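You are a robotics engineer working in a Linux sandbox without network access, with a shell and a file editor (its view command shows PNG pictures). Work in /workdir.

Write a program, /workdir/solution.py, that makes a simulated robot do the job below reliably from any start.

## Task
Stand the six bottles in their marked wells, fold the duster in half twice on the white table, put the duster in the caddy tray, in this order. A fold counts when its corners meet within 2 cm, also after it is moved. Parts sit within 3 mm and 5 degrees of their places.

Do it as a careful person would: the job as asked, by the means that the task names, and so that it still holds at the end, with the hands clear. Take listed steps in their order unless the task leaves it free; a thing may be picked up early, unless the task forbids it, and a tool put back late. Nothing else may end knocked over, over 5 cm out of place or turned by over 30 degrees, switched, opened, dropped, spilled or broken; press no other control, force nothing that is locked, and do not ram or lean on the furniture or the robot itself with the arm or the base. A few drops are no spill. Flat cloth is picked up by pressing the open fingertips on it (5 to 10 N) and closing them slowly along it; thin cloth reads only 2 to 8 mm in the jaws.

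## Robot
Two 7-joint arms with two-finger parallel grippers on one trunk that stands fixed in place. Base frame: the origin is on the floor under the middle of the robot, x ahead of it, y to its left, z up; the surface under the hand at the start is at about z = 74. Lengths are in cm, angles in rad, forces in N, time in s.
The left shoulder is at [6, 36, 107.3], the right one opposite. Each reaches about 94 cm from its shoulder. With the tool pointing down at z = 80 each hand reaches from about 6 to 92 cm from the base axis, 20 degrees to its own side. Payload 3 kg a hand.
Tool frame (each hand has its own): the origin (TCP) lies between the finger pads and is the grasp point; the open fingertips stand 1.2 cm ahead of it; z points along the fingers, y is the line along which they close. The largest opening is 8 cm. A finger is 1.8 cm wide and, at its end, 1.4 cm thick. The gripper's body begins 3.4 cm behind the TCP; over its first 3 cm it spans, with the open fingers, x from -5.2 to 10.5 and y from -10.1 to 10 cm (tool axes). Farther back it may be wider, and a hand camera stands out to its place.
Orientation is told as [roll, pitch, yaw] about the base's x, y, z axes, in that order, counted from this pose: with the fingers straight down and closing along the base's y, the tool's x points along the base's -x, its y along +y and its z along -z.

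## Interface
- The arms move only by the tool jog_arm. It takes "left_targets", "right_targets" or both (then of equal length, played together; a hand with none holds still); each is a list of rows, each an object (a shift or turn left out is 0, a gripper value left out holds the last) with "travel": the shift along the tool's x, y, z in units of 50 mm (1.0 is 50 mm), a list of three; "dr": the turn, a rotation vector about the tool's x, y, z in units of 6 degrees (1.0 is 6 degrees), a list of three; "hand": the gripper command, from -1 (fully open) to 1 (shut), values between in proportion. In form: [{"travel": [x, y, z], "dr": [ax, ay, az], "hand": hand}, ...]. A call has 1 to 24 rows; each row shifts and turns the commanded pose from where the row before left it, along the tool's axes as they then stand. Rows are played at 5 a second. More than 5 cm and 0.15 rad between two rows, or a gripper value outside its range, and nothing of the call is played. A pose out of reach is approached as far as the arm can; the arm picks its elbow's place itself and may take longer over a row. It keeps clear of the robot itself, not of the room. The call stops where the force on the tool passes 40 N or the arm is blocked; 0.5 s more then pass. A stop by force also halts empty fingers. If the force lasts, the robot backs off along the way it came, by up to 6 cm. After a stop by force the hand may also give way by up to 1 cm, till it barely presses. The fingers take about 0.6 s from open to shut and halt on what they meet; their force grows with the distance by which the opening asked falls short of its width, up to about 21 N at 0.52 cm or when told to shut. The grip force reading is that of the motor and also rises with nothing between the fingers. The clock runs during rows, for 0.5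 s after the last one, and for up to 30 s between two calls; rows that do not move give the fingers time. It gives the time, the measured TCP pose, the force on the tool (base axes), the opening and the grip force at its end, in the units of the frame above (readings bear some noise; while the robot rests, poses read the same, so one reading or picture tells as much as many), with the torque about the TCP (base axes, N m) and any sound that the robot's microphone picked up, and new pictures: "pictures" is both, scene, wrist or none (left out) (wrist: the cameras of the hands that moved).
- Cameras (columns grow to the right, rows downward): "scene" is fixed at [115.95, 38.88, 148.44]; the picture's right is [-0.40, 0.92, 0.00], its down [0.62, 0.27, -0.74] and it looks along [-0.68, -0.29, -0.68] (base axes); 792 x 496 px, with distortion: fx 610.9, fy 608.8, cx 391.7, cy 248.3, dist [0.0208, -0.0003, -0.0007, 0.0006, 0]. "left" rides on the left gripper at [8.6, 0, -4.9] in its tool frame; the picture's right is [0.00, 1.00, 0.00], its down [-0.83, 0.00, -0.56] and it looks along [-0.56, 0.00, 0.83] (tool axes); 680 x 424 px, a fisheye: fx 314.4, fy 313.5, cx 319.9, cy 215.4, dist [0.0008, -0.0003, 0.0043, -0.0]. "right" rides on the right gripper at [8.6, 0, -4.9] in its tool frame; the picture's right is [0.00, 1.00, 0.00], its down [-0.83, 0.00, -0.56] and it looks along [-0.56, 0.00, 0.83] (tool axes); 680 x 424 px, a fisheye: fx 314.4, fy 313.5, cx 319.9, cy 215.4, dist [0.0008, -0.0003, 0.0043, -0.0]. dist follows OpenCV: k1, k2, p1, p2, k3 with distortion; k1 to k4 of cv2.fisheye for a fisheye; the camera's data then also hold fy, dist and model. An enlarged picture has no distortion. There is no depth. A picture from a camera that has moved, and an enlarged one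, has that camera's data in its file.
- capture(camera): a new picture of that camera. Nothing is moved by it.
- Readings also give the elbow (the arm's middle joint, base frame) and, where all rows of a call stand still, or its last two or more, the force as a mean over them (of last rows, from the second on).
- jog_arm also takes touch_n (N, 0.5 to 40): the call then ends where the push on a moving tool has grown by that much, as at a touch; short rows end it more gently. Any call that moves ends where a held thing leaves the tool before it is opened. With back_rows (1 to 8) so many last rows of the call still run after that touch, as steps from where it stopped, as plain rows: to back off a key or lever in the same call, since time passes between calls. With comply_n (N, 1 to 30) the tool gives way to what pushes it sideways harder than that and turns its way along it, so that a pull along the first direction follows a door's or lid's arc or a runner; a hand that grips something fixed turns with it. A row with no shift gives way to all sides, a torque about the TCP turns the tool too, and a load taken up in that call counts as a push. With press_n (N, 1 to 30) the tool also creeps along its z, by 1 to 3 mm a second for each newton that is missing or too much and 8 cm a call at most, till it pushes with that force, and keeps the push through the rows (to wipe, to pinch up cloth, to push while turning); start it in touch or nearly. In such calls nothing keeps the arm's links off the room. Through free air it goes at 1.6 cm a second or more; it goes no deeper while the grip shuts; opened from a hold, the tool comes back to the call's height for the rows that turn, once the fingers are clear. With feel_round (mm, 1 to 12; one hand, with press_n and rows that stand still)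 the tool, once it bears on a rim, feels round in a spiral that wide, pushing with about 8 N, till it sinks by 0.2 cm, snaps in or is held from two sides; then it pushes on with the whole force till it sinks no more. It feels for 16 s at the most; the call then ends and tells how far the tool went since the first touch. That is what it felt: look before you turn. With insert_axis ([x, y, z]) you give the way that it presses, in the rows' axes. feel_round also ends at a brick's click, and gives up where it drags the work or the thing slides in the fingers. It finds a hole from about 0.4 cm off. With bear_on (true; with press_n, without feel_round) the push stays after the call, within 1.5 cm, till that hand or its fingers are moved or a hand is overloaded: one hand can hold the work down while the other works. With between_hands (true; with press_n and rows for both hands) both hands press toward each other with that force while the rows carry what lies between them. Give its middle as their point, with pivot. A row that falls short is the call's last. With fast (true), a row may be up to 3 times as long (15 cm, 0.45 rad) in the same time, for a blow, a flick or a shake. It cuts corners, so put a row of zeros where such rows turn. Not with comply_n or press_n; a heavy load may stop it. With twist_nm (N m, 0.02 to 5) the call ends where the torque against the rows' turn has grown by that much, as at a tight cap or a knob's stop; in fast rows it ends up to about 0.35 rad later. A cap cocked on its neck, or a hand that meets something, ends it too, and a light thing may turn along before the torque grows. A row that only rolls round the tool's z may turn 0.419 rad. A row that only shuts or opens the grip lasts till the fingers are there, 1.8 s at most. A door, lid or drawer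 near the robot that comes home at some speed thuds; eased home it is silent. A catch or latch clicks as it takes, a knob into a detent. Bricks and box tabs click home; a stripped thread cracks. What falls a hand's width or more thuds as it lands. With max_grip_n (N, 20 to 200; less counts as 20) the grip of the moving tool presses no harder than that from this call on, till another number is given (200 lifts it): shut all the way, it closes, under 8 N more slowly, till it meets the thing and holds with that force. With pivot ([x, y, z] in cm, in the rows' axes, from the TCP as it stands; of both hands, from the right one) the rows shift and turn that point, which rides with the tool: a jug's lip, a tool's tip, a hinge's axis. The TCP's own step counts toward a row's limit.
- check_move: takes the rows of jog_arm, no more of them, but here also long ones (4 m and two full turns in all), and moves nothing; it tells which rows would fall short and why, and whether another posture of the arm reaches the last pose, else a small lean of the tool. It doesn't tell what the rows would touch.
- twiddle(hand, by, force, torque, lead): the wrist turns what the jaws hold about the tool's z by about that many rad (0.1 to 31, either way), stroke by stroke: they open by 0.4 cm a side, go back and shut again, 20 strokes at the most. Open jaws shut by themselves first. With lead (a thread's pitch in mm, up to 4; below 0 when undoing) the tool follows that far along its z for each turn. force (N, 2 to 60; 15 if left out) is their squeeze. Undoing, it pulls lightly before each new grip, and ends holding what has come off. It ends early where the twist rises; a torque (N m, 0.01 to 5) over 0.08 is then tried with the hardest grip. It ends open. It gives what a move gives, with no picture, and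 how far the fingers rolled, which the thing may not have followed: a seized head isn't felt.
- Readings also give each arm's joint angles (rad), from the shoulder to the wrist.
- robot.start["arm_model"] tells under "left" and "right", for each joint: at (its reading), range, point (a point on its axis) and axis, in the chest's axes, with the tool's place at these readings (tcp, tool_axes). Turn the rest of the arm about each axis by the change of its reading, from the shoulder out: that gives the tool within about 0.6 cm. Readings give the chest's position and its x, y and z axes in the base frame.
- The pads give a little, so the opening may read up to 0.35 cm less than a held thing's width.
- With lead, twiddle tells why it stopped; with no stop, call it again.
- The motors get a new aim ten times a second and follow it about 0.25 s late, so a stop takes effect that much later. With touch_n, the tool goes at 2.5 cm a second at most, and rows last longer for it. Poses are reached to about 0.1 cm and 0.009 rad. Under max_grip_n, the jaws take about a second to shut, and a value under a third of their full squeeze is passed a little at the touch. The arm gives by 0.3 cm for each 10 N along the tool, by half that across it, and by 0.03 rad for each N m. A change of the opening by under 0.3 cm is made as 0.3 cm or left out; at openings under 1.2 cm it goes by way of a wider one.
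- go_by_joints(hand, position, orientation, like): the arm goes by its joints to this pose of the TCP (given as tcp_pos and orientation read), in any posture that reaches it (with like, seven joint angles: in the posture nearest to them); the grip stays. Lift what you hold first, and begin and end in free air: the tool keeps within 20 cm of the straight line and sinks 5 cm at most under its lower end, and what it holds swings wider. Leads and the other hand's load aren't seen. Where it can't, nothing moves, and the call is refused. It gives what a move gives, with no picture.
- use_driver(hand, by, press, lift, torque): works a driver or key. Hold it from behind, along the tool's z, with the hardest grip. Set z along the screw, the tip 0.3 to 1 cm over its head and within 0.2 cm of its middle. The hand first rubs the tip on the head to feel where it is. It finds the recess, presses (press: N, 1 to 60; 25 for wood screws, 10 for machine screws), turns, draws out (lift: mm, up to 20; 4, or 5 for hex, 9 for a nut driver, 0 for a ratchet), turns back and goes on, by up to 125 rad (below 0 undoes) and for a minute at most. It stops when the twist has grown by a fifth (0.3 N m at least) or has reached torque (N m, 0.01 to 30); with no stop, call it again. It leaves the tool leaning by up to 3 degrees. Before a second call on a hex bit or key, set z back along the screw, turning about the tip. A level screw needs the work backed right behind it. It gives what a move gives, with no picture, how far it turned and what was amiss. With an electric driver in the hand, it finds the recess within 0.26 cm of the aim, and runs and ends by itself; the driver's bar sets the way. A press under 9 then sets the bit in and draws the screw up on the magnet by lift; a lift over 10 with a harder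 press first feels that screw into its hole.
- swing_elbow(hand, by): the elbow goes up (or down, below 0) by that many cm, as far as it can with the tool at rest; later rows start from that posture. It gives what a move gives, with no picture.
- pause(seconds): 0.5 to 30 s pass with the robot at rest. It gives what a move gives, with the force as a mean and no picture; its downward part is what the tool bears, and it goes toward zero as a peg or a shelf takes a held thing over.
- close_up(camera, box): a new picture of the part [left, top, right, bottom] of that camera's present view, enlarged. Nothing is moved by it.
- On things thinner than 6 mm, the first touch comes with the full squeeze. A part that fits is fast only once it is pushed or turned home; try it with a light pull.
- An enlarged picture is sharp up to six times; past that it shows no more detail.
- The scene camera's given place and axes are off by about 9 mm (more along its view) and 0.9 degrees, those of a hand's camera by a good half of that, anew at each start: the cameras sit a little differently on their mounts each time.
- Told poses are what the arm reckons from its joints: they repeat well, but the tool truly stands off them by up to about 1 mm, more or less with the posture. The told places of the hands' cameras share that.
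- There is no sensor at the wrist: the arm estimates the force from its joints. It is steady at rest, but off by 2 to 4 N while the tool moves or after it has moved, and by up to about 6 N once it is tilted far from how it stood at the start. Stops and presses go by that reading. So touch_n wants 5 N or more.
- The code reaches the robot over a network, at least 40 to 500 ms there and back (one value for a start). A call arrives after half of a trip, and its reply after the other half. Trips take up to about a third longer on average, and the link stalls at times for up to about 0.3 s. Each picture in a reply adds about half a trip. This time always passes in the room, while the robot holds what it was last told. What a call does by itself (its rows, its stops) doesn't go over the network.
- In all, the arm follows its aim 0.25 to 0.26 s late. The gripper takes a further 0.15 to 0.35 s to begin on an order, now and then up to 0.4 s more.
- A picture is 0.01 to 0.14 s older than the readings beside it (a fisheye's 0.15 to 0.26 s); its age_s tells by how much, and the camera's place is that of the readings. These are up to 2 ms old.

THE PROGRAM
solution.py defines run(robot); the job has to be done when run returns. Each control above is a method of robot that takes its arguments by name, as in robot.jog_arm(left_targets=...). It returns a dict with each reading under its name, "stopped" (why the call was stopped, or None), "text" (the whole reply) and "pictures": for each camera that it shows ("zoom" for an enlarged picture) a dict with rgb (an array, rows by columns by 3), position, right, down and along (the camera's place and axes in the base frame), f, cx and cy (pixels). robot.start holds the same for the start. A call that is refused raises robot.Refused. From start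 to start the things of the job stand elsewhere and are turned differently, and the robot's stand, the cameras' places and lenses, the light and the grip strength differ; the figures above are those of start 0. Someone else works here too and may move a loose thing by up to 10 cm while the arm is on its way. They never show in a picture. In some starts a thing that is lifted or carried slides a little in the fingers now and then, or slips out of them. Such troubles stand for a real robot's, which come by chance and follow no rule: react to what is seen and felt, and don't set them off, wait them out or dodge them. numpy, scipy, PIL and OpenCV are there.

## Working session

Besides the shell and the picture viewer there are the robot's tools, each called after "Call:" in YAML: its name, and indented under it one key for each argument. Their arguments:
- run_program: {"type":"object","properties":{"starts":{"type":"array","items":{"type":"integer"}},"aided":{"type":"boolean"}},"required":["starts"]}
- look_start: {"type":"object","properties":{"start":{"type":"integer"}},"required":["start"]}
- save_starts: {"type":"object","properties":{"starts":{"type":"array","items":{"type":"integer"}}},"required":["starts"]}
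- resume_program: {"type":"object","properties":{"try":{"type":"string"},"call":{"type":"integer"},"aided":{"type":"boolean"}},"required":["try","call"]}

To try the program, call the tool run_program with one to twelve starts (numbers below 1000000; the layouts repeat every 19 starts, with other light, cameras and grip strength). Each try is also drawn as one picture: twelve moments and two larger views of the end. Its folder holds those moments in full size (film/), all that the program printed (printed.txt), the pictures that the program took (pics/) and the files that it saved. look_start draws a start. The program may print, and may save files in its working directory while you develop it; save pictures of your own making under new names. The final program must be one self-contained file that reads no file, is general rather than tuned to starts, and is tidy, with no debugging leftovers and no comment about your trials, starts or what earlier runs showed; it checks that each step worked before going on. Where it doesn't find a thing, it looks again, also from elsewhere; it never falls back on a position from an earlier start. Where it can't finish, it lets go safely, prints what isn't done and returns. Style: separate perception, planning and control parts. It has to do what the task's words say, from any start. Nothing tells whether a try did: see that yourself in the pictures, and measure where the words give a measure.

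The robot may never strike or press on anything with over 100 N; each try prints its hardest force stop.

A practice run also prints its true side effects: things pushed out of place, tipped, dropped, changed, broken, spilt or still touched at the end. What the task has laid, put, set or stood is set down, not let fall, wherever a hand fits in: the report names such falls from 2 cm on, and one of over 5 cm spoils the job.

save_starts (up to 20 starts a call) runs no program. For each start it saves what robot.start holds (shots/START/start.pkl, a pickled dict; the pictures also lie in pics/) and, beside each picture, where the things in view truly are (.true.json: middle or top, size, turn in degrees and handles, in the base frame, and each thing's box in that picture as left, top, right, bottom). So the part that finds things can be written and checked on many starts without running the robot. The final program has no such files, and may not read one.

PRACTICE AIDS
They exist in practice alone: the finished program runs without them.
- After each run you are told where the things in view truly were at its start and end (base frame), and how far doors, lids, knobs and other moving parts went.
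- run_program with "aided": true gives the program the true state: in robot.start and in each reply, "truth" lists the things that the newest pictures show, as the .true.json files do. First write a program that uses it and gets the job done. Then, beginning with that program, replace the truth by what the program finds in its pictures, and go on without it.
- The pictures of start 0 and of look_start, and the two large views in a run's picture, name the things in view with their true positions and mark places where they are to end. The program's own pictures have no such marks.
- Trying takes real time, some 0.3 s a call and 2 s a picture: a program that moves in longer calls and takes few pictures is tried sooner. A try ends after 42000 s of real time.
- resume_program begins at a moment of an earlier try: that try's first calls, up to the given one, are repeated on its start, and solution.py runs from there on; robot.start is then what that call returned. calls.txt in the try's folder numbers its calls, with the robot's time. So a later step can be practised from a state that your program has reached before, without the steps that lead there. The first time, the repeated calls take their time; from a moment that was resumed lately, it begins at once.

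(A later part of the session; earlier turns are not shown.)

```bash
cd /workdir; ls; wc -l src/*.py; cat src/a_head.py
```

```text
__pycache__
dev
pics
runs
shots
solution.py
src
start0
tmp
   176 src/a_head.py
   413 src/b_see.py
   261 src/c_plan.py
   680 src/d_ctl.py
    95 src/e1.py
   248 src/e2.py
   342 src/e3.py
    25 src/e4.py
     5 src/ed.py
   138 src/p0.py
    25 src/t0.py
    25 src/t1.py
     6 src/t10.py
    16 src/t11.py
    12 src/t12.py
    27 src/t13.py
     8 src/t14.py
    11 src/t15.py
    21 src/t16.py
     6 src/t17.py
     5 src/t18.py
    16 src/t19.py
    26 src/t2.py
     5 src/t3.py
    15 src/t4.py
    14 src/t5.py
    10 src/t6.py
     8 src/t7.py
     6 src/t8.py
    41 src/t9.py
    23 src/x1.py
    20 src/x2.py
    18 src/x3.py
    20 src/x4.py
     5 src/x5.py
    12 src/x6.py
     9 src/x_restore.py
    70 src/z_debug.py
  2863 total
"""Stand six bottles in a caddy, fold a duster twice and lay it in the caddy's tray.

Lengths are in cm and angles in rad, in the robot's base frame. All looking is done
with the left hand's camera, whose mounting is first calibrated on the caddy's wells.
"""
import contextlib
import itertools
import math
from collections import namedtuple

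import cv2
import numpy as np
from scipy.optimize import least_squares
from scipy.spatial import KDTree
from scipy.spatial.transform import Rotation

# ======================================================================================
# The things and the hand
# ======================================================================================

NOMINAL_TABLE = 74.0
PLYWOOD_DEPTH = 1.9  # of the middle of the brown band in the table's side

# Each bottle has a well of its own width, marked with its name and colour.
Kind = namedtuple("Kind", "name radius height hue well_offset")
KINDS = (
    Kind("oil", 1.80, 8.6, 24, 10.2),
    Kind("cleaner", 1.60, 8.6, 142, 5.6),
    Kind("navy paint", 1.45, 7.6, 228, 1.3),
    Kind("grey paint", 1.30, 7.6, None, -2.8),
    Kind("stain", 1.20, 8.1, 0, -6.8),
    Kind("glue", 1.05, 8.6, 44, -10.7),
)
TALLEST = max(kind.height for kind in KINDS)
# How far below a bottle's top its bands end.
CAP, SHOULDER, LABEL_TOP, LABEL_FOOT = 1.6, 2.0, 2.4, 4.85

CADDY_HALF = np.array([13.2, 13.3])
CADDY_HEIGHT, CADDY_FLOOR = 3.0, 0.6
WELL_ROW, WELL_PLAY = 10.5, 0.06
TRAY_MIDDLE, TRAY_HALF = -2.4, np.array([12.4, 10.0])

DUSTER_SIDE, DUSTER_HUE = 29.7, 210

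SIDES = {"left": 1, "right": -1}
FINGERTIP = 1.2
CAMERA_PLACE, CAMERA_PITCH = np.array([8.6, 0.0, -4.9]), 0.594

# ======================================================================================
# Geometry
# ======================================================================================

AHEAD, LEFT, UP = np.eye(3)
QUARTER = math.pi / 2
FINGERS_DOWN = np.diag([-1.0, 1.0, -1.0])

Pose = namedtuple("Pose", "place axes")
Bottle = namedtuple("Bottle", "kind top axis")  # the axis points from the foot to the top


def length(vector):
    return np.linalg.norm(vector, axis=-1)


def unit(vector):
    return vector / np.maximum(length(vector), 1e-9)[..., None]


def ramp(value, low, high):
    return np.clip((value - low) / (high - low), 0, 1)


def turn(rotation_vector):
    return Rotation.from_rotvec(rotation_vector).as_matrix()


def turn_between(axes, other):
    """The rotation vector, in the first axes, that leads to the other axes."""
    return Rotation.from_matrix(axes.T @ other).as_rotvec()


def frame(axis, side):
    """Axes whose first is this one and whose second lies toward side."""
    third = unit(np.cross(axis, side))
    return np.stack([axis, np.cross(third, axis), third], -1)


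def righting(axis):
    """The smallest rotation that makes an axis point up."""
    return turn(unit(np.cross(axis, UP)) * math.acos(np.clip(axis[2], -1, 1)))


def heading(vector):
    return math.atan2(vector[1], vector[0])


def direction(angle):
    return np.stack([np.cos(angle), np.sin(angle), 0 * angle], -1)


def circle(count):
    return direction(np.arange(count) * 2 * math.pi / count)


def at_height(points, z):
    flat = np.asarray(points, float)[..., :2]
    return np.concatenate([flat, np.full_like(flat[..., :1], z)], -1)


def grid(xs, ys, z):
    return at_height(np.stack(np.meshgrid(xs, ys, indexing="ij"), -1), z)


def hand_axes(yaw=0.0, lean=0.0, toward=0.0):
    """Fingers down, turned by yaw, then leaned so that they point toward a heading."""
    return turn(lean * direction(toward - QUARTER)) @ turn(yaw * UP) @ FINGERS_DOWN


def shifted(pose, shift):
    return Pose(pose.place + shift, pose.axes)


def cap_radius(kind):
    return min(1.2, kind.radius - 0.2)


def foot_of(bottle):
    return bottle.top - bottle.kind.height * bottle.axis


def middle_of(bottle):
    return bottle.top - bottle.kind.height / 2 * bottle.axis


def standing(kind, foot):
    return Bottle(kind, foot + kind.height * UP, UP)


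def lying(kind, middle, floor, axis):
    return Bottle(kind, at_height(middle, floor + kind.radius) + kind.height / 2 * axis, axis)


def has_fallen(bottle):
    return bottle.axis[2] < 0.9


def carried(bottle, pose, to):
    """Where a bottle gets to when the hand that holds it goes to another pose."""
    rotation = to.axes @ pose.axes.T
    return Bottle(bottle.kind, to.place + rotation @ (bottle.top - pose.place),
                  rotation @ bottle.axis)


class Caddy(namedtuple("Caddy", "x y yaw rim")):
    def point(self, along, across):
        """A point at the rim's height; the wells lie toward positive across."""
        return np.array([self.x, self.y, self.rim]) + turn(self.yaw * UP) @ [along, across, 0]

    def local(self, points):
        return ((points - self.point(0, 0)) @ turn(self.yaw * UP))[..., :2]

    def well(self, kind):
        return self.point(kind.well_offset, WELL_ROW)

    def seated(self, kind):
        return standing(kind, self.well(kind) - (CADDY_HEIGHT - CADDY_FLOOR) * UP)

    def in_tray(self, points, within=0.0):
        return (abs(self.local(points) - [0, TRAY_MIDDLE]) < TRAY_HALF + within).all(-1)

    def floor_at(self, points):
        """The height of the table, the tray or the rim beneath points."""
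        covered = (abs(self.local(points)) <= CADDY_HALF).all(-1)
        return self.rim - np.select([self.in_tray(points), covered], [CADDY_HEIGHT - CADDY_FLOOR, 0], CADDY_HEIGHT)
```

```bash
cd /workdir; cat src/b_see.py
```

```text
# ======================================================================================
# Perception
# ======================================================================================

class Camera:
    """The geometry of a fisheye picture; mount is the camera's shift and turn on the hand."""

    def __init__(self, picture, mount):
        axes = np.array([picture[key] for key in ("right", "down", "along")], float).T
        axes = Rotation.from_matrix(axes).as_matrix()
        self.place = np.array(picture["position"], float) + axes @ mount[:3]
        self.axes = axes @ turn(mount[3:])
        self.focal = np.array([picture["f"], picture["fy"]])
        self.centre = np.array([picture["cx"], picture["cy"]])
        self.bend = np.r_[picture["dist"][3::-1], 1.0]

    def project(self, points):
        local = (points - self.place) @ self.axes
        aside = np.maximum(length(local[..., :2]), 1e-9)
        angle = np.arctan2(aside, local[..., 2])
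        scale = angle * np.polyval(self.bend, angle ** 2) / aside
        return local[..., :2] * scale[..., None] * self.focal + self.centre

    def on_plane(self, pixels, z):
        flat = (pixels - self.centre) / self.focal
        bent = angle = length(flat)[..., None]
        for _ in range(6):
            angle = bent / np.polyval(self.bend, angle ** 2)
        rays = np.concatenate([unit(flat) * np.sin(angle), np.cos(angle)], -1) @ self.axes.T
        return self.place + rays * (z - self.place[2]) / rays[..., 2:]


class View(Camera):
    """A picture with its colours balanced so that the table is about (1, 1, 1)."""

    def __init__(self, picture, mount):
        super().__init__(picture, mount)
        self.picture = picture
        rgb = cv2.GaussianBlur(picture["rgb"].astype(np.float32), (0, 0), 0.7) + 1
        neutral = rgb[(rgb.min(-1) > 0.82 * rgb.max(-1)) & (rgb.min(-1) > 70)]
        white = np.median(neutral, axis=0) if len(neutral) > 500 else np.full(3, 160)
        self.rgb = rgb / white.astype(np.float32)
        self.hue, self.saturation, self.value = cv2.split(cv2.cvtColor(self.rgb, cv2.COLOR_RGB2HSV))
        self.red, _, blue = cv2.split(self.rgb)
        self.pale = self.rgb.min(-1)
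        self.brown = (self.red - blue) / (self.red + blue)

    def read(self, image, points):
        return read_pixels(image, self.project(points))

    def hue_error(self, hue):
        return abs((self.hue - hue + 180) % 360 - 180)


def read_pixels(image, pixels):
    """Values at a two-dimensional array of pixels; NaN outside the picture."""
    pixels = pixels.astype(np.float32)
    return cv2.remap(image, pixels[..., 0], pixels[..., 1], cv2.INTER_LINEAR,
                     borderValue=(np.nan,) * 4)


def find_steps(image, pixels, normals, reach):
    """The shift along each normal to the strongest step up in brightness, and its strength."""
    shifts = np.arange(-reach - 1.5, reach + 1.6, 0.5)
    values = read_pixels(image, pixels[:, None] + normals[:, None] * shifts[:, None])
    level = (values[:, 4:] + values[:, :-4]).max(1, keepdims=True)
    rise = np.nan_to_num((values[:, 4:] - values[:, :-4]) / level)
    best = 1 + rise[:, 1:-1].argmax(1)
    before, peak, after = (rise[np.arange(len(best)), best + i] for i in (-1, 0, 1))
    between = (before - after) / np.minimum(before - 2 * peak + after, -1e-6)
    strength = peak * ((peak >= before) & (peak >= after))
    return shifts[2 + best] + 0.25 * np.clip(between, -2, 2), strength


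def fit_edges(view, image, model, guess, spread, reaches):
    """Fit a model's parameters, which may stray from the guess by about spread, to a picture.

    The model gives points on edges, the edges' directions and their brighter sides.
    Returns the parameters and which of the points were seen where they belong.
    """
    guess, spread = np.array(guess, float), np.array(spread, float)
    fit = guess.copy()
    for reach in reaches:
        points, along, bright = model(fit)
        pixels = view.project(points)
        normals = unit(view.project(points + 0.01 * along) - pixels)[:, ::-1] * [1, -1]

        def moved_by(other):
            return ((view.project(other) - pixels) * normals).sum(-1)

        normals *= np.sign(moved_by(points + 0.01 * bright))[:, None]
        shifts, strength = find_steps(image, pixels, normals, reach)
        slope = np.stack([1e3 * moved_by(model(fit + 1e-3 * nudge)[0])
                          for nudge in np.diag(spread)], -1)
        trust = (strength > 0.03) * np.minimum(strength / 0.1, 1)
        step = np.zeros(len(fit))
        for scale in (reach, reach / 2, 0.7, 0.5, 0.5):
            weighted = slope.T * trust / (1 + ((shifts - slope @ step) / scale) ** 2) ** 2
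            step = np.linalg.solve(weighted @ slope + np.eye(len(fit)),
                                   weighted @ shifts + (guess - fit) / spread)
        fit += step * spread
    return fit, (trust > 0) & (abs(shifts - slope @ step) < 0.8)


def well_rims(centres, kinds):
    out = circle(40)
    points = [centre + (kind.radius + WELL_PLAY) * out for centre, kind in zip(centres, kinds)]
    out = np.tile(out, (len(kinds), 1))
    return np.vstack(points), np.cross(UP, out), out


def fit_well(view, kind, guess):
    """The middle of a well's rim near the guess, or None."""
    fit, seen = fit_edges(view, view.red, lambda xy: well_rims([np.r_[xy, guess[2]]], [kind]),
                          guess[:2], [1, 1], (12, 8, 4, 2, 2))
    return np.r_[fit, guess[2]] if seen.mean() > 0.6 else None


def find_caddy(view, rim, empty):
    """The caddy, found by its wooden bar and the rims of the empty wells, or None."""
    cell, middle = 0.25, np.array([45.0, 10.0, 0.0])
    span = np.arange(-45, 45, cell)
    wood = (ramp(view.brown, 0.05, 0.15) * np.minimum(view.red, 1.3)).astype(np.float32)
    top = np.nan_to_num(view.read(wood, middle + grid(span, span, rim)))
    xs, ys = np.arange(-15, 15.01, cell), np.arange(-3, 5.3, cell)
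    x, y, _ = grid(xs, ys, 0).transpose(2, 0, 1)
    bar = ((abs(x) < CADDY_HALF[0]) & (y < CADDY_HALF[1] - WELL_ROW)).astype(np.float32)
    for kind in KINDS:
        bar[np.hypot(x - kind.well_offset, y) < kind.radius] = 0.3
    scores, guesses = [], []
    for degrees in range(0, 360, 3):
        warp = cv2.getRotationMatrix2D((45 / cell, 45 / cell), -degrees, 1)
        match = cv2.matchTemplate(cv2.warpAffine(top, warp, top.shape), bar - bar.mean(), cv2.TM_CCORR)
        _, score, _, (column, row) = cv2.minMaxLoc(match)
        yaw = math.radians(degrees)
        centre = middle + turn(yaw * UP) @ [span[row] - xs[0], span[column] - ys[0] - WELL_ROW, 0]
        scores.append(score)
        guesses.append([centre[0], centre[1], yaw, rim])
    scores = np.array(scores)
    peaks = (scores >= np.roll(scores, 1)) & (scores >= np.roll(scores, -1))

    def rims(fit):
        return well_rims([Caddy(*fit).well(kind) for kind in empty], empty)

    fits = [fit_edges(view, view.red, rims, guesses[i], [1, 1, 0.1, 0.5], (7, 4, 2, 2))
            for i in np.argsort(-scores * peaks)[:6]]
    fit, seen = max(fits, key=lambda pair: pair[1].mean())
    return Caddy(*fit) if seen.mean() > 0.7 else None


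def calibrate(pictures, caddy):
    """The camera's mounting and the caddy that best explain the wells in several pictures."""
    def sightings_in(picture):
        view = View(picture, mount)
        rough = find_caddy(view, caddy.rim, KINDS)
        if rough is None or length(rough.point(0, 0) - caddy.point(0, 0)) > 2.5:
            return []
        wells = [(kind, fit_well(view, kind, rough.well(kind))) for kind in KINDS]
        return [(kind, view.project(well)) for kind, well in wells if well is not None]

    def misfit(fit):
        guess, errors = Caddy(*fit[6:]), [fit[:3] / 0.4, fit[3:6] / 0.007]
        for picture, seen in sightings:
            spots = Camera(picture, fit[:6]).on_plane(np.array([at for _, at in seen]), guess.rim)
            errors.append((spots - [guess.well(kind) for kind, _ in seen]).ravel() / 0.03)
        return np.concatenate(errors)

    mount = np.zeros(6)
    sightings = [(picture, sightings_in(picture)) for picture in pictures]
    sightings = [(picture, seen) for picture, seen in sightings if len(seen) >= 4]
    if len(sightings) < len(pictures) - 1:
        return None
    result = least_squares(misfit, np.r_[mount, caddy], loss="soft_l1", x_scale="jac")
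    return (result.x[:6], Caddy(*result.x[6:])) if np.std(result.fun) < 1.5 else None


def find_table_edge(view, table, inside):
    """The y of the table's left edge, from its plywood side seen from outside, or None."""
    xs, ys = view.place[0] + np.arange(-15, 15, 0.25), np.arange(inside, view.place[1] - 2, 0.05)
    if len(ys) < 40:
        return None
    brown = np.median(np.nan_to_num(view.read(view.brown, grid(xs, ys, table - PLYWOOD_DEPTH))), 0)
    ridge = brown[12:-12] - np.maximum(brown[:-24], brown[24:])
    return ys[12 + ridge.argmax()] if ridge.max() > 0.04 else None


def bottle_colours(view, kind):
    """Four maps: paleness, being white, having this bottle's colour, and having a tint of it."""
    if kind.hue is None:
        coloured = tinted = ramp(view.saturation, 0.3, 0.2)
    else:
        hued = ramp(view.hue_error(kind.hue), 14, 7)
        coloured, tinted = (hued * ramp(view.saturation, low, 2.3 * low) for low in (0.15, 0.07))
    return np.dstack([view.pale, ramp(view.saturation, 0.35, 0.2), coloured, tinted]).astype(np.float32)


def bottle_likeness(view, colours, kind, tops, axis, top_in_view=True):
    """How well a bottle with its top at each of these points would match, from 0 to 1."""
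    def band(depth, radius, angles):
        front = view.place - tops
        front = unit(front - (front @ axis)[:, None] * axis)[:, None]
        angles = np.array(angles)[:, None]
        out = np.cos(angles) * front + np.sin(angles) * np.cross(axis, front)
        return np.nan_to_num(view.read(colours, tops[:, None] - depth * axis + radius * out))

    def contrast(white, dark, glossy=False):
        step = ramp(1 - dark[..., 0] / np.maximum(white[..., 0], 0.3), 0.05, 0.3)
        return (step * white[..., 1] * dark[..., 3 if glossy else 2]).mean(1)

    if len(tops) > 30000:
        return np.concatenate([bottle_likeness(view, colours, kind, part, axis, top_in_view)
                               for part in np.array_split(tops, 2)])
    likeness = np.zeros(len(tops))
    cap, neck = cap_radius(kind), (kind.radius + cap_radius(kind)) / 2 + 0.1
    hopeful = contrast(band(0.8, cap, [0]), band(SHOULDER - 0.1, neck, [0])) > 0.1
    if hopeful.any():
        tops, angles = tops[hopeful], [-0.8, -0.3, 0.3, 0.8]
        shoulder = band(SHOULDER - 0.1, neck, angles)
        body = band(LABEL_FOOT + 0.6, kind.radius, [-0.6, -0.2, 0.2, 0.6])
        lid = contrast(band(0.0, 0.5, [0, 1.6, 3.1, 4.7]), shoulder) if top_in_view else 1
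        likeness[hopeful] = np.sqrt(contrast(band(LABEL_FOOT - 0.45, kind.radius, angles), body, True)
                                    * contrast(band(LABEL_TOP + 0.45, kind.radius, angles), shoulder)
                                    * contrast(band(1.0, cap, angles), shoulder) * lid)
    return likeness


def bottle_rings(view, bottle):
    """The near halves of the three sharp edges that run round a bottle."""
    kind, top, axis = bottle
    front = view.place - top
    front = unit(front - (front @ axis) * axis)
    angles = np.linspace(-1.15, 1.15, 21)[:, None]
    out = np.cos(angles) * front + np.sin(angles) * np.cross(axis, front)
    points = [top - LABEL_FOOT * axis + kind.radius * out, top - LABEL_TOP * axis + kind.radius * out,
              top - CAP * axis + cap_radius(kind) * out]
    bright = [axis + 0 * out, -axis + 0 * out, axis - out]
    return np.vstack(points), np.tile(np.cross(axis, out), (3, 1)), np.vstack(bright)


def fit_bottle(view, bottle, shifts, turns=(), reaches=(5, 3, 2, 2)):
    """A bottle fitted to a picture within these shifts and turns, and the share of it seen."""
    freedom = np.array([[*shift, 0, 0, 0] for shift in shifts] + [[0, 0, 0, *by] for by in turns])

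    def placed(fit):
        shift, by = np.split(fit @ freedom, 2)
        axis = turn(by) @ bottle.axis
        return Bottle(bottle.kind, bottle.top + shift + SHOULDER * (axis - bottle.axis), axis)

    fit, seen = fit_edges(view, view.pale, lambda fit: bottle_rings(view, placed(fit)),
                          np.zeros(len(freedom)), np.ones(len(freedom)), reaches)
    return placed(fit), seen.mean()


def find_standing(views, kind, floor, xs, ys):
    """The bottle of this kind that stands within a region, or None."""
    tops = grid(xs, ys, floor + kind.height).reshape(-1, 3)
    likeness = np.array([bottle_likeness(view, bottle_colours(view, kind), kind, tops, UP)
                         for view in views])
    total, found = likeness.sum(0), []
    for _ in range(4):
        best = total.argmax()
        if total[best] < 0.4:
            break
        fits = [fit_bottle(view, Bottle(kind, tops[best], UP), [AHEAD, LEFT]) for view in views]
        bottle, seen = max(fits, key=lambda pair: pair[1])
        if seen > 0.6:
            found.append((total[best] * seen, bottle))
        total[length(tops - tops[best]) < 1.5] = 0
    return max(found, key=lambda pair: pair[0])[1] if found else None


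def fit_in_views(views, bottle):
    """A roughly known bottle fitted to one view after the other, or None if none bears it out."""
    best = 0
    for view in 2 * views:
        toward, right, up = frame(unit(bottle.top - view.place), bottle.axis).T
        _, nod, roll = frame(bottle.axis, toward).T
        fit, seen = fit_bottle(view, bottle, [0.1 * toward, 0.5 * right, 0.5 * up],
                               [0.15 * nod, 0.05 * roll], (6, 4, 2, 2))
        if seen > 0.6:
            bottle, best = fit, max(best, seen)
    return bottle if best > 0.7 else None


def find_astray(views, kind, xs, ys, zs):
    """The bottle of this kind in any attitude, by views from several places, or None."""
    region = np.vstack([grid(xs, ys, z) for z in zs])
    colours = [bottle_colours(view, kind) for view in views]
    votes = 0
    for view, maps in zip(views, colours):
        body = maps[..., 2] * ramp(maps[..., 0], 0.75, 0.55)
        flank = region + kind.radius * unit(at_height(view.place - region, 0))
        votes += np.nan_to_num(np.fmax(view.read(body, region), view.read(body, flank)))
    bodies, depth = region.reshape(-1, 3)[np.argsort(-votes.ravel())[:8000]], LABEL_FOOT + 0.8
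    axes = np.vstack([math.cos(rise) * circle(1 + int(32 * math.cos(rise))) + math.sin(rise) * UP
                      for rise in np.linspace(-0.5, 1, 13) * QUARTER])
    scores = np.array([sum(bottle_likeness(view, maps, kind, bodies + depth * axis, axis, False)
                           for view, maps in zip(views, colours)) for axis in axes])
    for _ in range(6):
        if scores.max() < 1.05:
            break
        best_axis, best_body = np.unravel_index(scores.argmax(), scores.shape)
        alike = (length(bodies - bodies[best_body]) < 1.5) & (axes @ axes[best_axis] > 0.8)[:, None]
        weights = np.maximum(scores - 0.75 * scores.max(), 0) * alike
        axis = unit(weights.sum(1) @ axes)
        bottle = fit_in_views(views, Bottle(kind, np.average(bodies, 0, weights.sum(0)) + depth * axis, axis))
        if bottle is not None:
            return bottle
        scores[alike] = 0
    return None


def settled(views, bottle, caddy):
    """A bottle made more exact, if it stands or lies flat on the table or the caddy."""
    kind, middle = bottle.kind, middle_of(bottle)
    floors = caddy.rim - np.array([CADDY_HEIGHT, CADDY_HEIGHT - CADDY_FLOOR, 0])
    if not has_fallen(bottle):
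        floor = floors[abs(floors - foot_of(bottle)[2]).argmin()]
        guess, turns = standing(kind, at_height(bottle.top - SHOULDER * bottle.axis, floor)), []
    else:
        floor = floors[abs(floors + kind.radius - middle[2]).argmin()]
        guess, turns = lying(kind, middle, floor, unit(at_height(bottle.axis, 0))), [0.1 * UP]
        if abs(bottle.axis[2]) > 0.17 or abs(middle[2] - floor - kind.radius) > 0.6:
            return bottle
    fits = [fit_bottle(view, guess, [AHEAD, LEFT], turns, (8, 5, 3, 2, 2)) for view in views]
    fit, seen = max(fits, key=lambda pair: pair[1])
    return fit if seen > 0.6 else guess


def find_filled_caddy(view, caddy, kinds):
    """The caddy near where it was, found by the bottles that stand in its wells, or None."""
    xs, ys = (middle + np.arange(-span, span, 0.2) for middle, span in zip(caddy.point(0, WELL_ROW), (24, 14)))
    found = [find_standing([view], kind, foot_of(caddy.seated(kind))[2], xs, ys) for kind in kinds]
    found = [bottle for bottle in found if bottle is not None]
    if len(found) < 2:
        return None

    def misfit(fit):
        return np.ravel([(Caddy(*fit, caddy.rim).well(kind) - top)[:2] for kind, top, _ in found])

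    result = least_squares(misfit, caddy[:3])
    return Caddy(*result.x, caddy.rim) if abs(result.fun).max() < 0.4 else None


def find_held(view, expected, hand):
    """The bottle in the fingers, in which it may have slid or swung, or None."""
    kind, closing, guesses = expected.kind, hand.axes[:, 1], []
    colours, across = bottle_colours(view, kind), np.cross(closing, expected.axis)
    slides = grid(np.arange(-1.0, 1.01, 0.1), np.arange(-1.2, 3.5, 0.1), 0).reshape(-1, 3)
    for swing in np.arange(-0.6, 0.61, 0.05):
        _, top, axis = carried(expected, hand, Pose(hand.place, turn(swing * closing) @ hand.axes))
        tops = top + slides @ [across, -axis, closing]
        scores = (bottle_likeness(view, colours, kind, tops, axis, top_in_view=False)
                  - abs(slides) @ [0.3, 0.02, 0] - 0.1 * abs(swing))
        guesses.append((scores.max(), Bottle(kind, tops[scores.argmax()], axis)))
    guesses = [expected] + [guess for _, guess in sorted(guesses, key=lambda pair: -pair[0])[:5]]
    fits = [fit_bottle(view, guess, [0.04 * across, guess.axis, 0.2 * closing],
                       [0.2 * closing, 0.05 * across], (10, 6, 4, 2, 2)) for guess in guesses]
    bottle, seen = max(fits, key=lambda pair: pair[1] + 0.1 * (pair is fits[0]))
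    return bottle if seen > 0.6 else None


class Cloth(namedtuple("Cloth", "points whole")):
    """The duster's outline on a level plane; whole tells that none of it is out of view."""

    def corners(self):
        """Far left, near left, near right and far right."""
        (_, _), (_, _), degrees = cv2.minAreaRect(self.points[:, :2].astype(np.float32))
        yaw = math.radians((degrees + 45) % 90 - 45)
        return np.array([self.points[(self.points @ direction(yaw + (0.5 + i) * QUARTER)).argmax()]
                         for i in range(4)])

    def sides(self):
        """The lengths of the left, near, right and far sides."""
        corners = self.corners()
        return length(corners - np.roll(corners, -1, 0))

    def middle(self):
        return self.corners().mean(0)

    def is_rectangle(self, along_x, along_y, within):
        """Whether it lies flat with about these shares of the duster's side."""
        sides = self.sides()
        filled = cv2.contourArea(self.points[:, :2].astype(np.float32)) / np.sqrt(sides.prod())
        wanted = (DUSTER_SIDE - 0.7) * np.array([along_x, along_y] * 2)
        return abs(sides - wanted).max() < within and abs(filled - 1) < 0.12

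    def end(self, hand):
        """The middle of the folded duster's left or right end, or None."""
        x, y = self.points[:, 0], SIDES[hand] * self.points[:, 1]
        flanks = x[abs(y.max() - y - 4.5) < 1.5]
        near, far = (np.median(flanks[side * (flanks - flanks.mean()) >= 0]) for side in (-1, 1))
        tip = y[(abs(x - (near + far) / 2) < 2.5) & (y > y.max() - 3)]
        if not len(tip) or abs(far - near - DUSTER_SIDE / 2) > 1.8:
            return None
        return np.array([(near + far) / 2, SIDES[hand] * np.median(tip)])


def find_duster(view, z, cell=0.1):
    """The largest patch of the duster's blue as it would lie at this height, or None."""
    points = grid(np.arange(18, 105, cell), view.place[1] + np.arange(-45, 45, cell), z)
    blue = ramp(view.hue_error(DUSTER_HUE), 16, 10) * ramp(view.saturation, 0.15, 0.5)
    blue = view.read(blue.astype(np.float32), points)
    mask = cv2.morphologyEx((blue > 0.55).astype(np.uint8), cv2.MORPH_OPEN, np.ones((5, 5)))
    outlines, _ = cv2.findContours(mask, cv2.RETR_EXTERNAL, cv2.CHAIN_APPROX_NONE)
    outline = max(outlines, key=cv2.contourArea, default=None)
    if outline is None or cv2.contourArea(outline) * cell ** 2 < 40:
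        return None
    columns, rows = outline[:, 0].T
    unseen = cv2.dilate(np.isnan(blue).astype(np.uint8), np.ones((7, 7)))
    return Cloth(points[rows, columns], not unseen[rows, columns].any())
```

```bash
cd /workdir; cat src/c_plan.py
```

```text
# ======================================================================================
# Planning
# ======================================================================================

GRIP_DEPTHS = (2.8, 2.45, 2.1)  # of the grasp point below a bottle's top; deeper is safer
SEAT_TILTS = (0.0, -0.15, -0.3)  # tilted back, the hand gets nearer to its shoulder
FINGER_ROOM = 0.7  # between an open finger and the bottle
OFF_TABLE = 2.5  # how far a bottle is raised while it is near the table's edge

Grasp = namedtuple("Grasp", "cost pose opening")
Stroke = namedtuple("Stroke", "cost tips shift rolls")


class Reach:
    """Tells how near an arm is to being stretched or doubled up in a pose."""

    def __init__(self, start, hand):
        model = start["arm_model"][hand]
        shoulder, elbow, wrist = np.array(model["point"], float)[[0, 3, 4]]
        self.shoulder = np.array(start["chest position"]) + shoulder
        self.longest = length(elbow - shoulder) + length(wrist - elbow)
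        bend = (model["range"][3][1] - model["at"][3]) * np.array(model["axis"][3])
        self.shortest = length(elbow - shoulder + turn(bend) @ (wrist - elbow))
        self.along, self.aside, _ = (model["tcp"] - wrist) @ frame(np.array(model["tool_axes"][2]), model["tcp"] - wrist)

    def wrist(self, pose):
        return pose.place - frame(pose.axes[:, 2], pose.place - self.shoulder) @ [self.along, self.aside, 0]

    def strain(self, pose):
        """A cost that is zero in easy reach, also for the way up from the pose."""
        wrist = self.wrist(pose) - self.shoulder
        spare, slack = self.longest - length(wrist), length(wrist[:2]) - self.shortest
        return math.inf if spare < 0.3 else 4 * max(1.2 - spare, 0) + np.clip(1 - slack, 0, 5)


def viewpoint(eye, yaw, pitch=CAMERA_PITCH):
    """The pose that puts the camera at eye, looking along yaw and pitch up from straight down."""
    axes = hand_axes(yaw, pitch - CAMERA_PITCH, yaw)
    return Pose(np.array(eye, float) - axes @ CAMERA_PLACE, axes)


def tilted_hand(place, yaw, tilt):
    """A pose in which the fingers close level and point ahead of straight down by tilt."""
    return Pose(place, hand_axes(yaw, tilt, yaw))


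def above_floor(pose, floor):
    """The pose, raised if need be till the fingertips clear a height."""
    sag = FINGERTIP * -pose.axes[2, 2] + 0.9 * abs(pose.axes[2, 0])
    return shifted(pose, max(floor + sag - pose.place[2], 0) * UP)


def opening_for(kind, skew=0.0):
    return min(8, 2 * (kind.radius + FINGER_ROOM) / math.cos(skew) + 1.8 * abs(math.tan(skew)))


def surface_points(bottle):
    kind, top, axis = bottle
    out = circle(16) @ righting(axis)
    depths = np.r_[0, 0.8, np.linspace(SHOULDER, kind.height, 9)]
    return np.vstack([top - depth * axis + out * (cap_radius(kind) if depth < CAP else kind.radius)
                      for depth in depths] + [foot_of(bottle)])


def caddy_points(caddy):
    along, across = (np.linspace(-half, half, 45) for half in CADDY_HALF - 0.01)
    top = grid(along, across, 0).reshape(-1, 3) @ turn(caddy.yaw * UP).T + caddy.point(0, 0)
    top[:, 2] = caddy.floor_at(top)
    return np.vstack([top - depth * UP for depth in (0, 1, 2)])


def hand_clearance(pose, opening, points):
    """The least distance from these points to the fingers and the gripper's body."""
    local = (points - pose.place) @ pose.axes
    local[:, 1] = abs(local[:, 1])
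    pad = opening / 2
    boxes = (([-0.9, pad, -0.8], [0.9, pad + 1.5, FINGERTIP]),
             ([-1.1, pad, -3.4], [1.1, pad + 2.7, -0.8]),
             ([-5.2, 0, -25], [10.5, 10.1, -3.4]))
    return min(length(local - np.clip(local, low, high)).min(initial=9) for low, high in boxes)


class Planner:
    """Plans what the left hand does with one bottle among the others, the caddy and the table."""

    def __init__(self, reach, caddy, edge, others):
        self.reach, self.caddy, self.edge = reach, caddy, edge
        self.table = caddy.rim - CADDY_HEIGHT
        self.things = np.vstack([caddy_points(caddy), *map(surface_points, others)])
        top = grid(np.arange(15, 105, 0.7), edge - np.arange(0, 45, 0.7), self.table - 0.3)
        self.points = np.vstack([self.things, top.reshape(-1, 3)])

    def clearance(self, pose, opening, bottle=None):
        points = self.points if bottle is None else np.vstack([self.points, surface_points(bottle)])
        wrist = length(points - self.reach.wrist(pose)).min() - 7
        return min(wrist, hand_clearance(pose, opening, points[length(points - pose.place) < 20]))

    def cost(self, pose, opening, bottle=None):
        """Zero for a pose that is clear and in easy reach, infinite for one that won't do."""
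        strain = self.reach.strain(pose)
        room = self.clearance(pose, opening, bottle) if strain < math.inf else 0
        return strain + 4 * max(0.55 - room, 0) if room > 0.2 else math.inf

    def standing_grasp(self, bottle):
        """The best grasp of a standing bottle, and whether it also serves to seat it."""
        kind, opening = bottle.kind, opening_for(bottle.kind)
        seats = {(depth, tilt): 2 * (GRIP_DEPTHS[0] - depth) - 2 * tilt + self.cost(
                     tilted_hand(self.caddy.seated(kind).top - depth * UP, self.caddy.yaw, tilt), opening)
                 for depth in GRIP_DEPTHS for tilt in SEAT_TILTS}
        outward = heading(bottle.top - self.reach.shoulder)
        ways = [(seat + 0.3 * abs(yaw), depth, yaw, tilt, True) for (depth, tilt), seat in seats.items()
                for yaw in np.radians(np.arange(-120, 61, 15))]
        leans = [(yaw, 0.0) for yaw in np.radians(np.arange(-120, 61, 30))]
        leans += [way for lean in (0.3, 0.45, 0.6, 0.75) for way in ((outward, lean), (outward - math.pi, -lean))]
        ways += [(min(seats.values()) + 3 + 3 * abs(tilt) + 0.3 * abs(yaw) - depth + GRIP_DEPTHS[0],
                  depth, yaw, tilt, False) for depth in GRIP_DEPTHS for yaw, tilt in leans]
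        best, seats_it = Grasp(math.inf, None, opening), False
        for cost, depth, yaw, tilt, direct in sorted(ways):
            if cost >= best.cost:
                break
            pose = tilted_hand(bottle.top - depth * UP, yaw, tilt)
            cost += self.cost(pose, opening, bottle)
            if cost < best.cost:
                best, seats_it = Grasp(cost, pose, opening), direct
        return best, seats_it

    def fallen_grasps(self, bottle):
        """Grasps of a fallen bottle, the best first: from the cap's side it can be stood up at once."""
        kind, top, axis = bottle
        floor, grasps = self.caddy.floor_at(middle_of(bottle)) + 0.45, []
        for depth, skew, flip, tilt in itertools.product(
                (GRIP_DEPTHS[0], kind.height / 2, kind.height - 1.8), (0, 0.3, -0.3, 0.6, -0.6),
                (0, math.pi), np.arange(-6, 7) * 0.15):
            pose = above_floor(tilted_hand(top - depth * axis, heading(-axis) + flip + skew, tilt), floor)
            handy = depth == GRIP_DEPTHS[0] and not flip and tilt > 0.25
            cost = self.cost(pose, opening_for(kind, skew), bottle) + 3 * abs(skew) + abs(tilt) + 1.5 * (not handy)
            if cost < math.inf:
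                grasps.append(Grasp(cost, pose, opening_for(kind, skew)))
        return sorted(grasps, key=lambda grasp: grasp.cost)

    def strokes(self, bottle):
        """Strokes of the fingertips that push or roll a fallen bottle toward open space."""
        middle, radius = middle_of(bottle), bottle.kind.radius
        home = self.caddy.point(0, TRAY_MIDDLE - 4) if self.caddy.in_tray(middle) else [72, self.edge - 9]
        homeward = heading(home[:2] - middle[:2])
        for veer, lift, aside, behind in itertools.product(
                (0, -1.2, 1.2), (0.9, 1.5 * radius), (0, 0.4, -0.4), (1.2, 1.8, 2.6, 3.4)):
            way = direction(homeward + veer)
            rear = ((middle - surface_points(bottle)) @ way).max()
            tips = middle - (rear + behind) * way + aside * np.cross(UP, way)
            if not veer or (middle + 12 * way)[1] < self.edge - 4:
                yield Stroke(4 * abs(veer) + lift + abs(aside) + 0.1 * behind,
                             at_height(tips, self.caddy.floor_at(middle) + lift), (behind + 4) * way, False)
        across = unit(np.cross(UP, bottle.axis))
        across *= math.copysign(1, across @ direction(homeward))
        for behind in (0.7, 0.4, 0.1, -0.15):
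            if abs(across @ direction(homeward)) > 0.3:
                yield Stroke(4.5 - behind, middle - behind * across + (radius - 0.3) * UP,
                             (1.8 + 2 * behind) * across, True)

    def nudges(self, bottle):
        """The poses in which the shut fingers begin and end such strokes, the best first."""
        ways = itertools.product(self.strokes(bottle), range(4), np.arange(-6, 7) * 0.15)
        for stroke, quarters, tilt in sorted(ways, key=lambda way: way[0].cost + abs(way[2])):
            if stroke.rolls and tilt and quarters % 2 == 0:
                continue
            axes = tilted_hand(stroke.tips, heading(stroke.shift) + quarters * QUARTER, tilt).axes
            begin = above_floor(Pose(stroke.tips - FINGERTIP * axes[:, 2], axes), stroke.tips[2])
            poses = [shifted(begin, share * stroke.shift) for share in np.linspace(0, 1, 8)]
            if (self.cost(begin, 0, None if stroke.rolls else bottle) < 3
                    and all(self.cost(pose, 0) < 3 for pose in poses)):
                yield begin, poses[-1]

    def way_inward(self, bottle, hand):
        """A clear, level shift that takes a held bottle in from the edge, over which it could fall."""
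        things, points = KDTree(self.things), surface_points(bottle) + OFF_TABLE * UP
        hand, opening = shifted(hand, OFF_TABLE * UP), 2 * bottle.kind.radius
        room = min(1.2, things.query(points)[0].min() - 0.05)
        (x, y, _), shifts = middle_of(bottle), [np.zeros(3)]
        for way in direction(np.radians(np.arange(-160, -19, 10))):
            for shift in np.arange(1, 22)[:, None] * way:
                if (not min(x, self.caddy.x) <= x + shift[0] <= max(x, 85)
                        or things.query(points + shift)[0].min() < room
                        or self.cost(shifted(hand, shift), opening) > 3 + self.reach.strain(hand)):
                    break
                shifts.append(shift)
        return min(shifts, key=lambda shift: max(y + shift[1] - self.edge + 20, 0)
                   + 0.25 * length(shift) + 0.1 * shift[0])

    def setting_aside(self, bottle, hand):
        """The cost of the best way to set a held bottle down in the open, its goal and the hand's yaw."""
        kind, options = bottle.kind, []
        spots = grid(np.arange(36, 79, 2), self.edge - np.array([6.5, 8.5]), self.table).reshape(-1, 3)
        crowding = 13 - length(spots[:, None, :2] - self.things[:, :2]).min(1, initial=13)
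        costs = 0.15 * crowding + 0.02 * abs(spots[:, 0] - 68) + 0.1 * (self.edge - 6.5 - spots[:, 1])
        leaned = abs(bottle.axis[2]) > 0.01 and has_fallen(bottle)
        for index in costs.argsort()[:6]:
            spot = spots[index]
            goals = [(standing(kind, spot), yaw, 3 * leaned + cost)
                     for yaw, cost in ((closing_yaw(hand), has_fallen(bottle) * 9), (QUARTER, 0.5), (-QUARTER, 0.5))]
            goals += [(lying(kind, spot - 1.5 * LEFT, self.table, side * LEFT), yaw, 2 + 2 * crowding[index])
                      for side in (1, -1) for yaw in (QUARTER, -QUARTER)]
            for goal, yaw, cost in goals:
                pose = placing(bottle, hand, goal, yaw)
                awkward = pose.axes[2, 2] > -0.2 or pose.axes[1, 2] > 0.4
                cost += costs[index] + min(self.cost(pose, opening_for(kind)), 20) + 40 * awkward
                options.append((cost, goal, yaw))
        return min(options, key=lambda option: option[0])


def closing_yaw(hand):
    return heading(hand.axes[:, 1]) - QUARTER


def placing(bottle, hand, goal, yaw):
    """The pose that brings a held bottle to a goal, with the hand at this yaw."""
    axes = frame(goal.axis, direction(yaw + QUARTER)) @ frame(bottle.axis, hand.axes[:, 1]).T @ hand.axes
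    return Pose(goal.top - carried(bottle, hand, Pose(np.zeros(3), axes)).top, axes)


def gripped(bottle, hand):
    """A fallen bottle as the closing fingers turn and centre it."""
    closing = hand.axes[:, 1]
    axis = unit(bottle.axis - (bottle.axis @ closing) * closing)
    depth = (bottle.top - hand.place) @ bottle.axis
    grasped = bottle.top - depth * bottle.axis
    return Bottle(bottle.kind, grasped - ((grasped - hand.place) @ closing) * closing + depth * axis, axis)


PINCH_SPAN, PINCH_OPENING, PINCH_FORCE = 10.0, 4.0, 7.0
OVERHANG = 2.15  # of the folded duster beyond the table's edge, where it can be clamped
CLAMP_ROOM = 0.45  # between the clamping fingertips and that edge


def pinch_poses(middle, yaw, z, pitch=0.0):
    """Both hands on a line across the duster, their wrists leaning apart."""
    return {hand: Pose(at_height(middle, z) + side * PINCH_SPAN * direction(yaw + QUARTER),
                       turn(-pitch * LEFT) @ hand_axes(yaw - QUARTER, 0.2, yaw - side * QUARTER))
            for hand, side in SIDES.items()}


def first_fold_path(edge, table):
    """Lifted by its middle line, the duster hangs doubled; this trails it flat toward the robot."""
    y = edge + OVERHANG - DUSTER_SIDE / 2
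    return [pinch_poses([x, y], 0.0, table + height, pitch) for x, height, pitch in
            ((75.5, 18, 0.35), (74.5, 16, 0.35), (67.5, 11, 0.3), (59.5, 4, 0.2), (58, 2.8, 0.2))]


def fingertips_at(x, y, z, lean=0.0, yaw=0.0):
    """The pose with the fingertips at a point, leaning in over the table's left edge."""
    axes = hand_axes(yaw, lean, yaw - QUARTER)
    return Pose(np.array([x, y, z]) - FINGERTIP * axes[:, 2], axes)


def tray_path(caddy, table):
    """Trailed over the table and the rim, the hanging layers are combed flat before they land."""
    return [fingertips_at(*caddy.point(ahead, TRAY_MIDDLE)[:2], table + height, lean, caddy.yaw + QUARTER)
            for ahead, height, lean in ((36, 17, 0.3), (33, 14, 0.3), (20, 7.5, 0.3), (8, 7, 0.3),
                                        (-2, 6, 0.3), (-4.5, 3.3, 0.3))]
```

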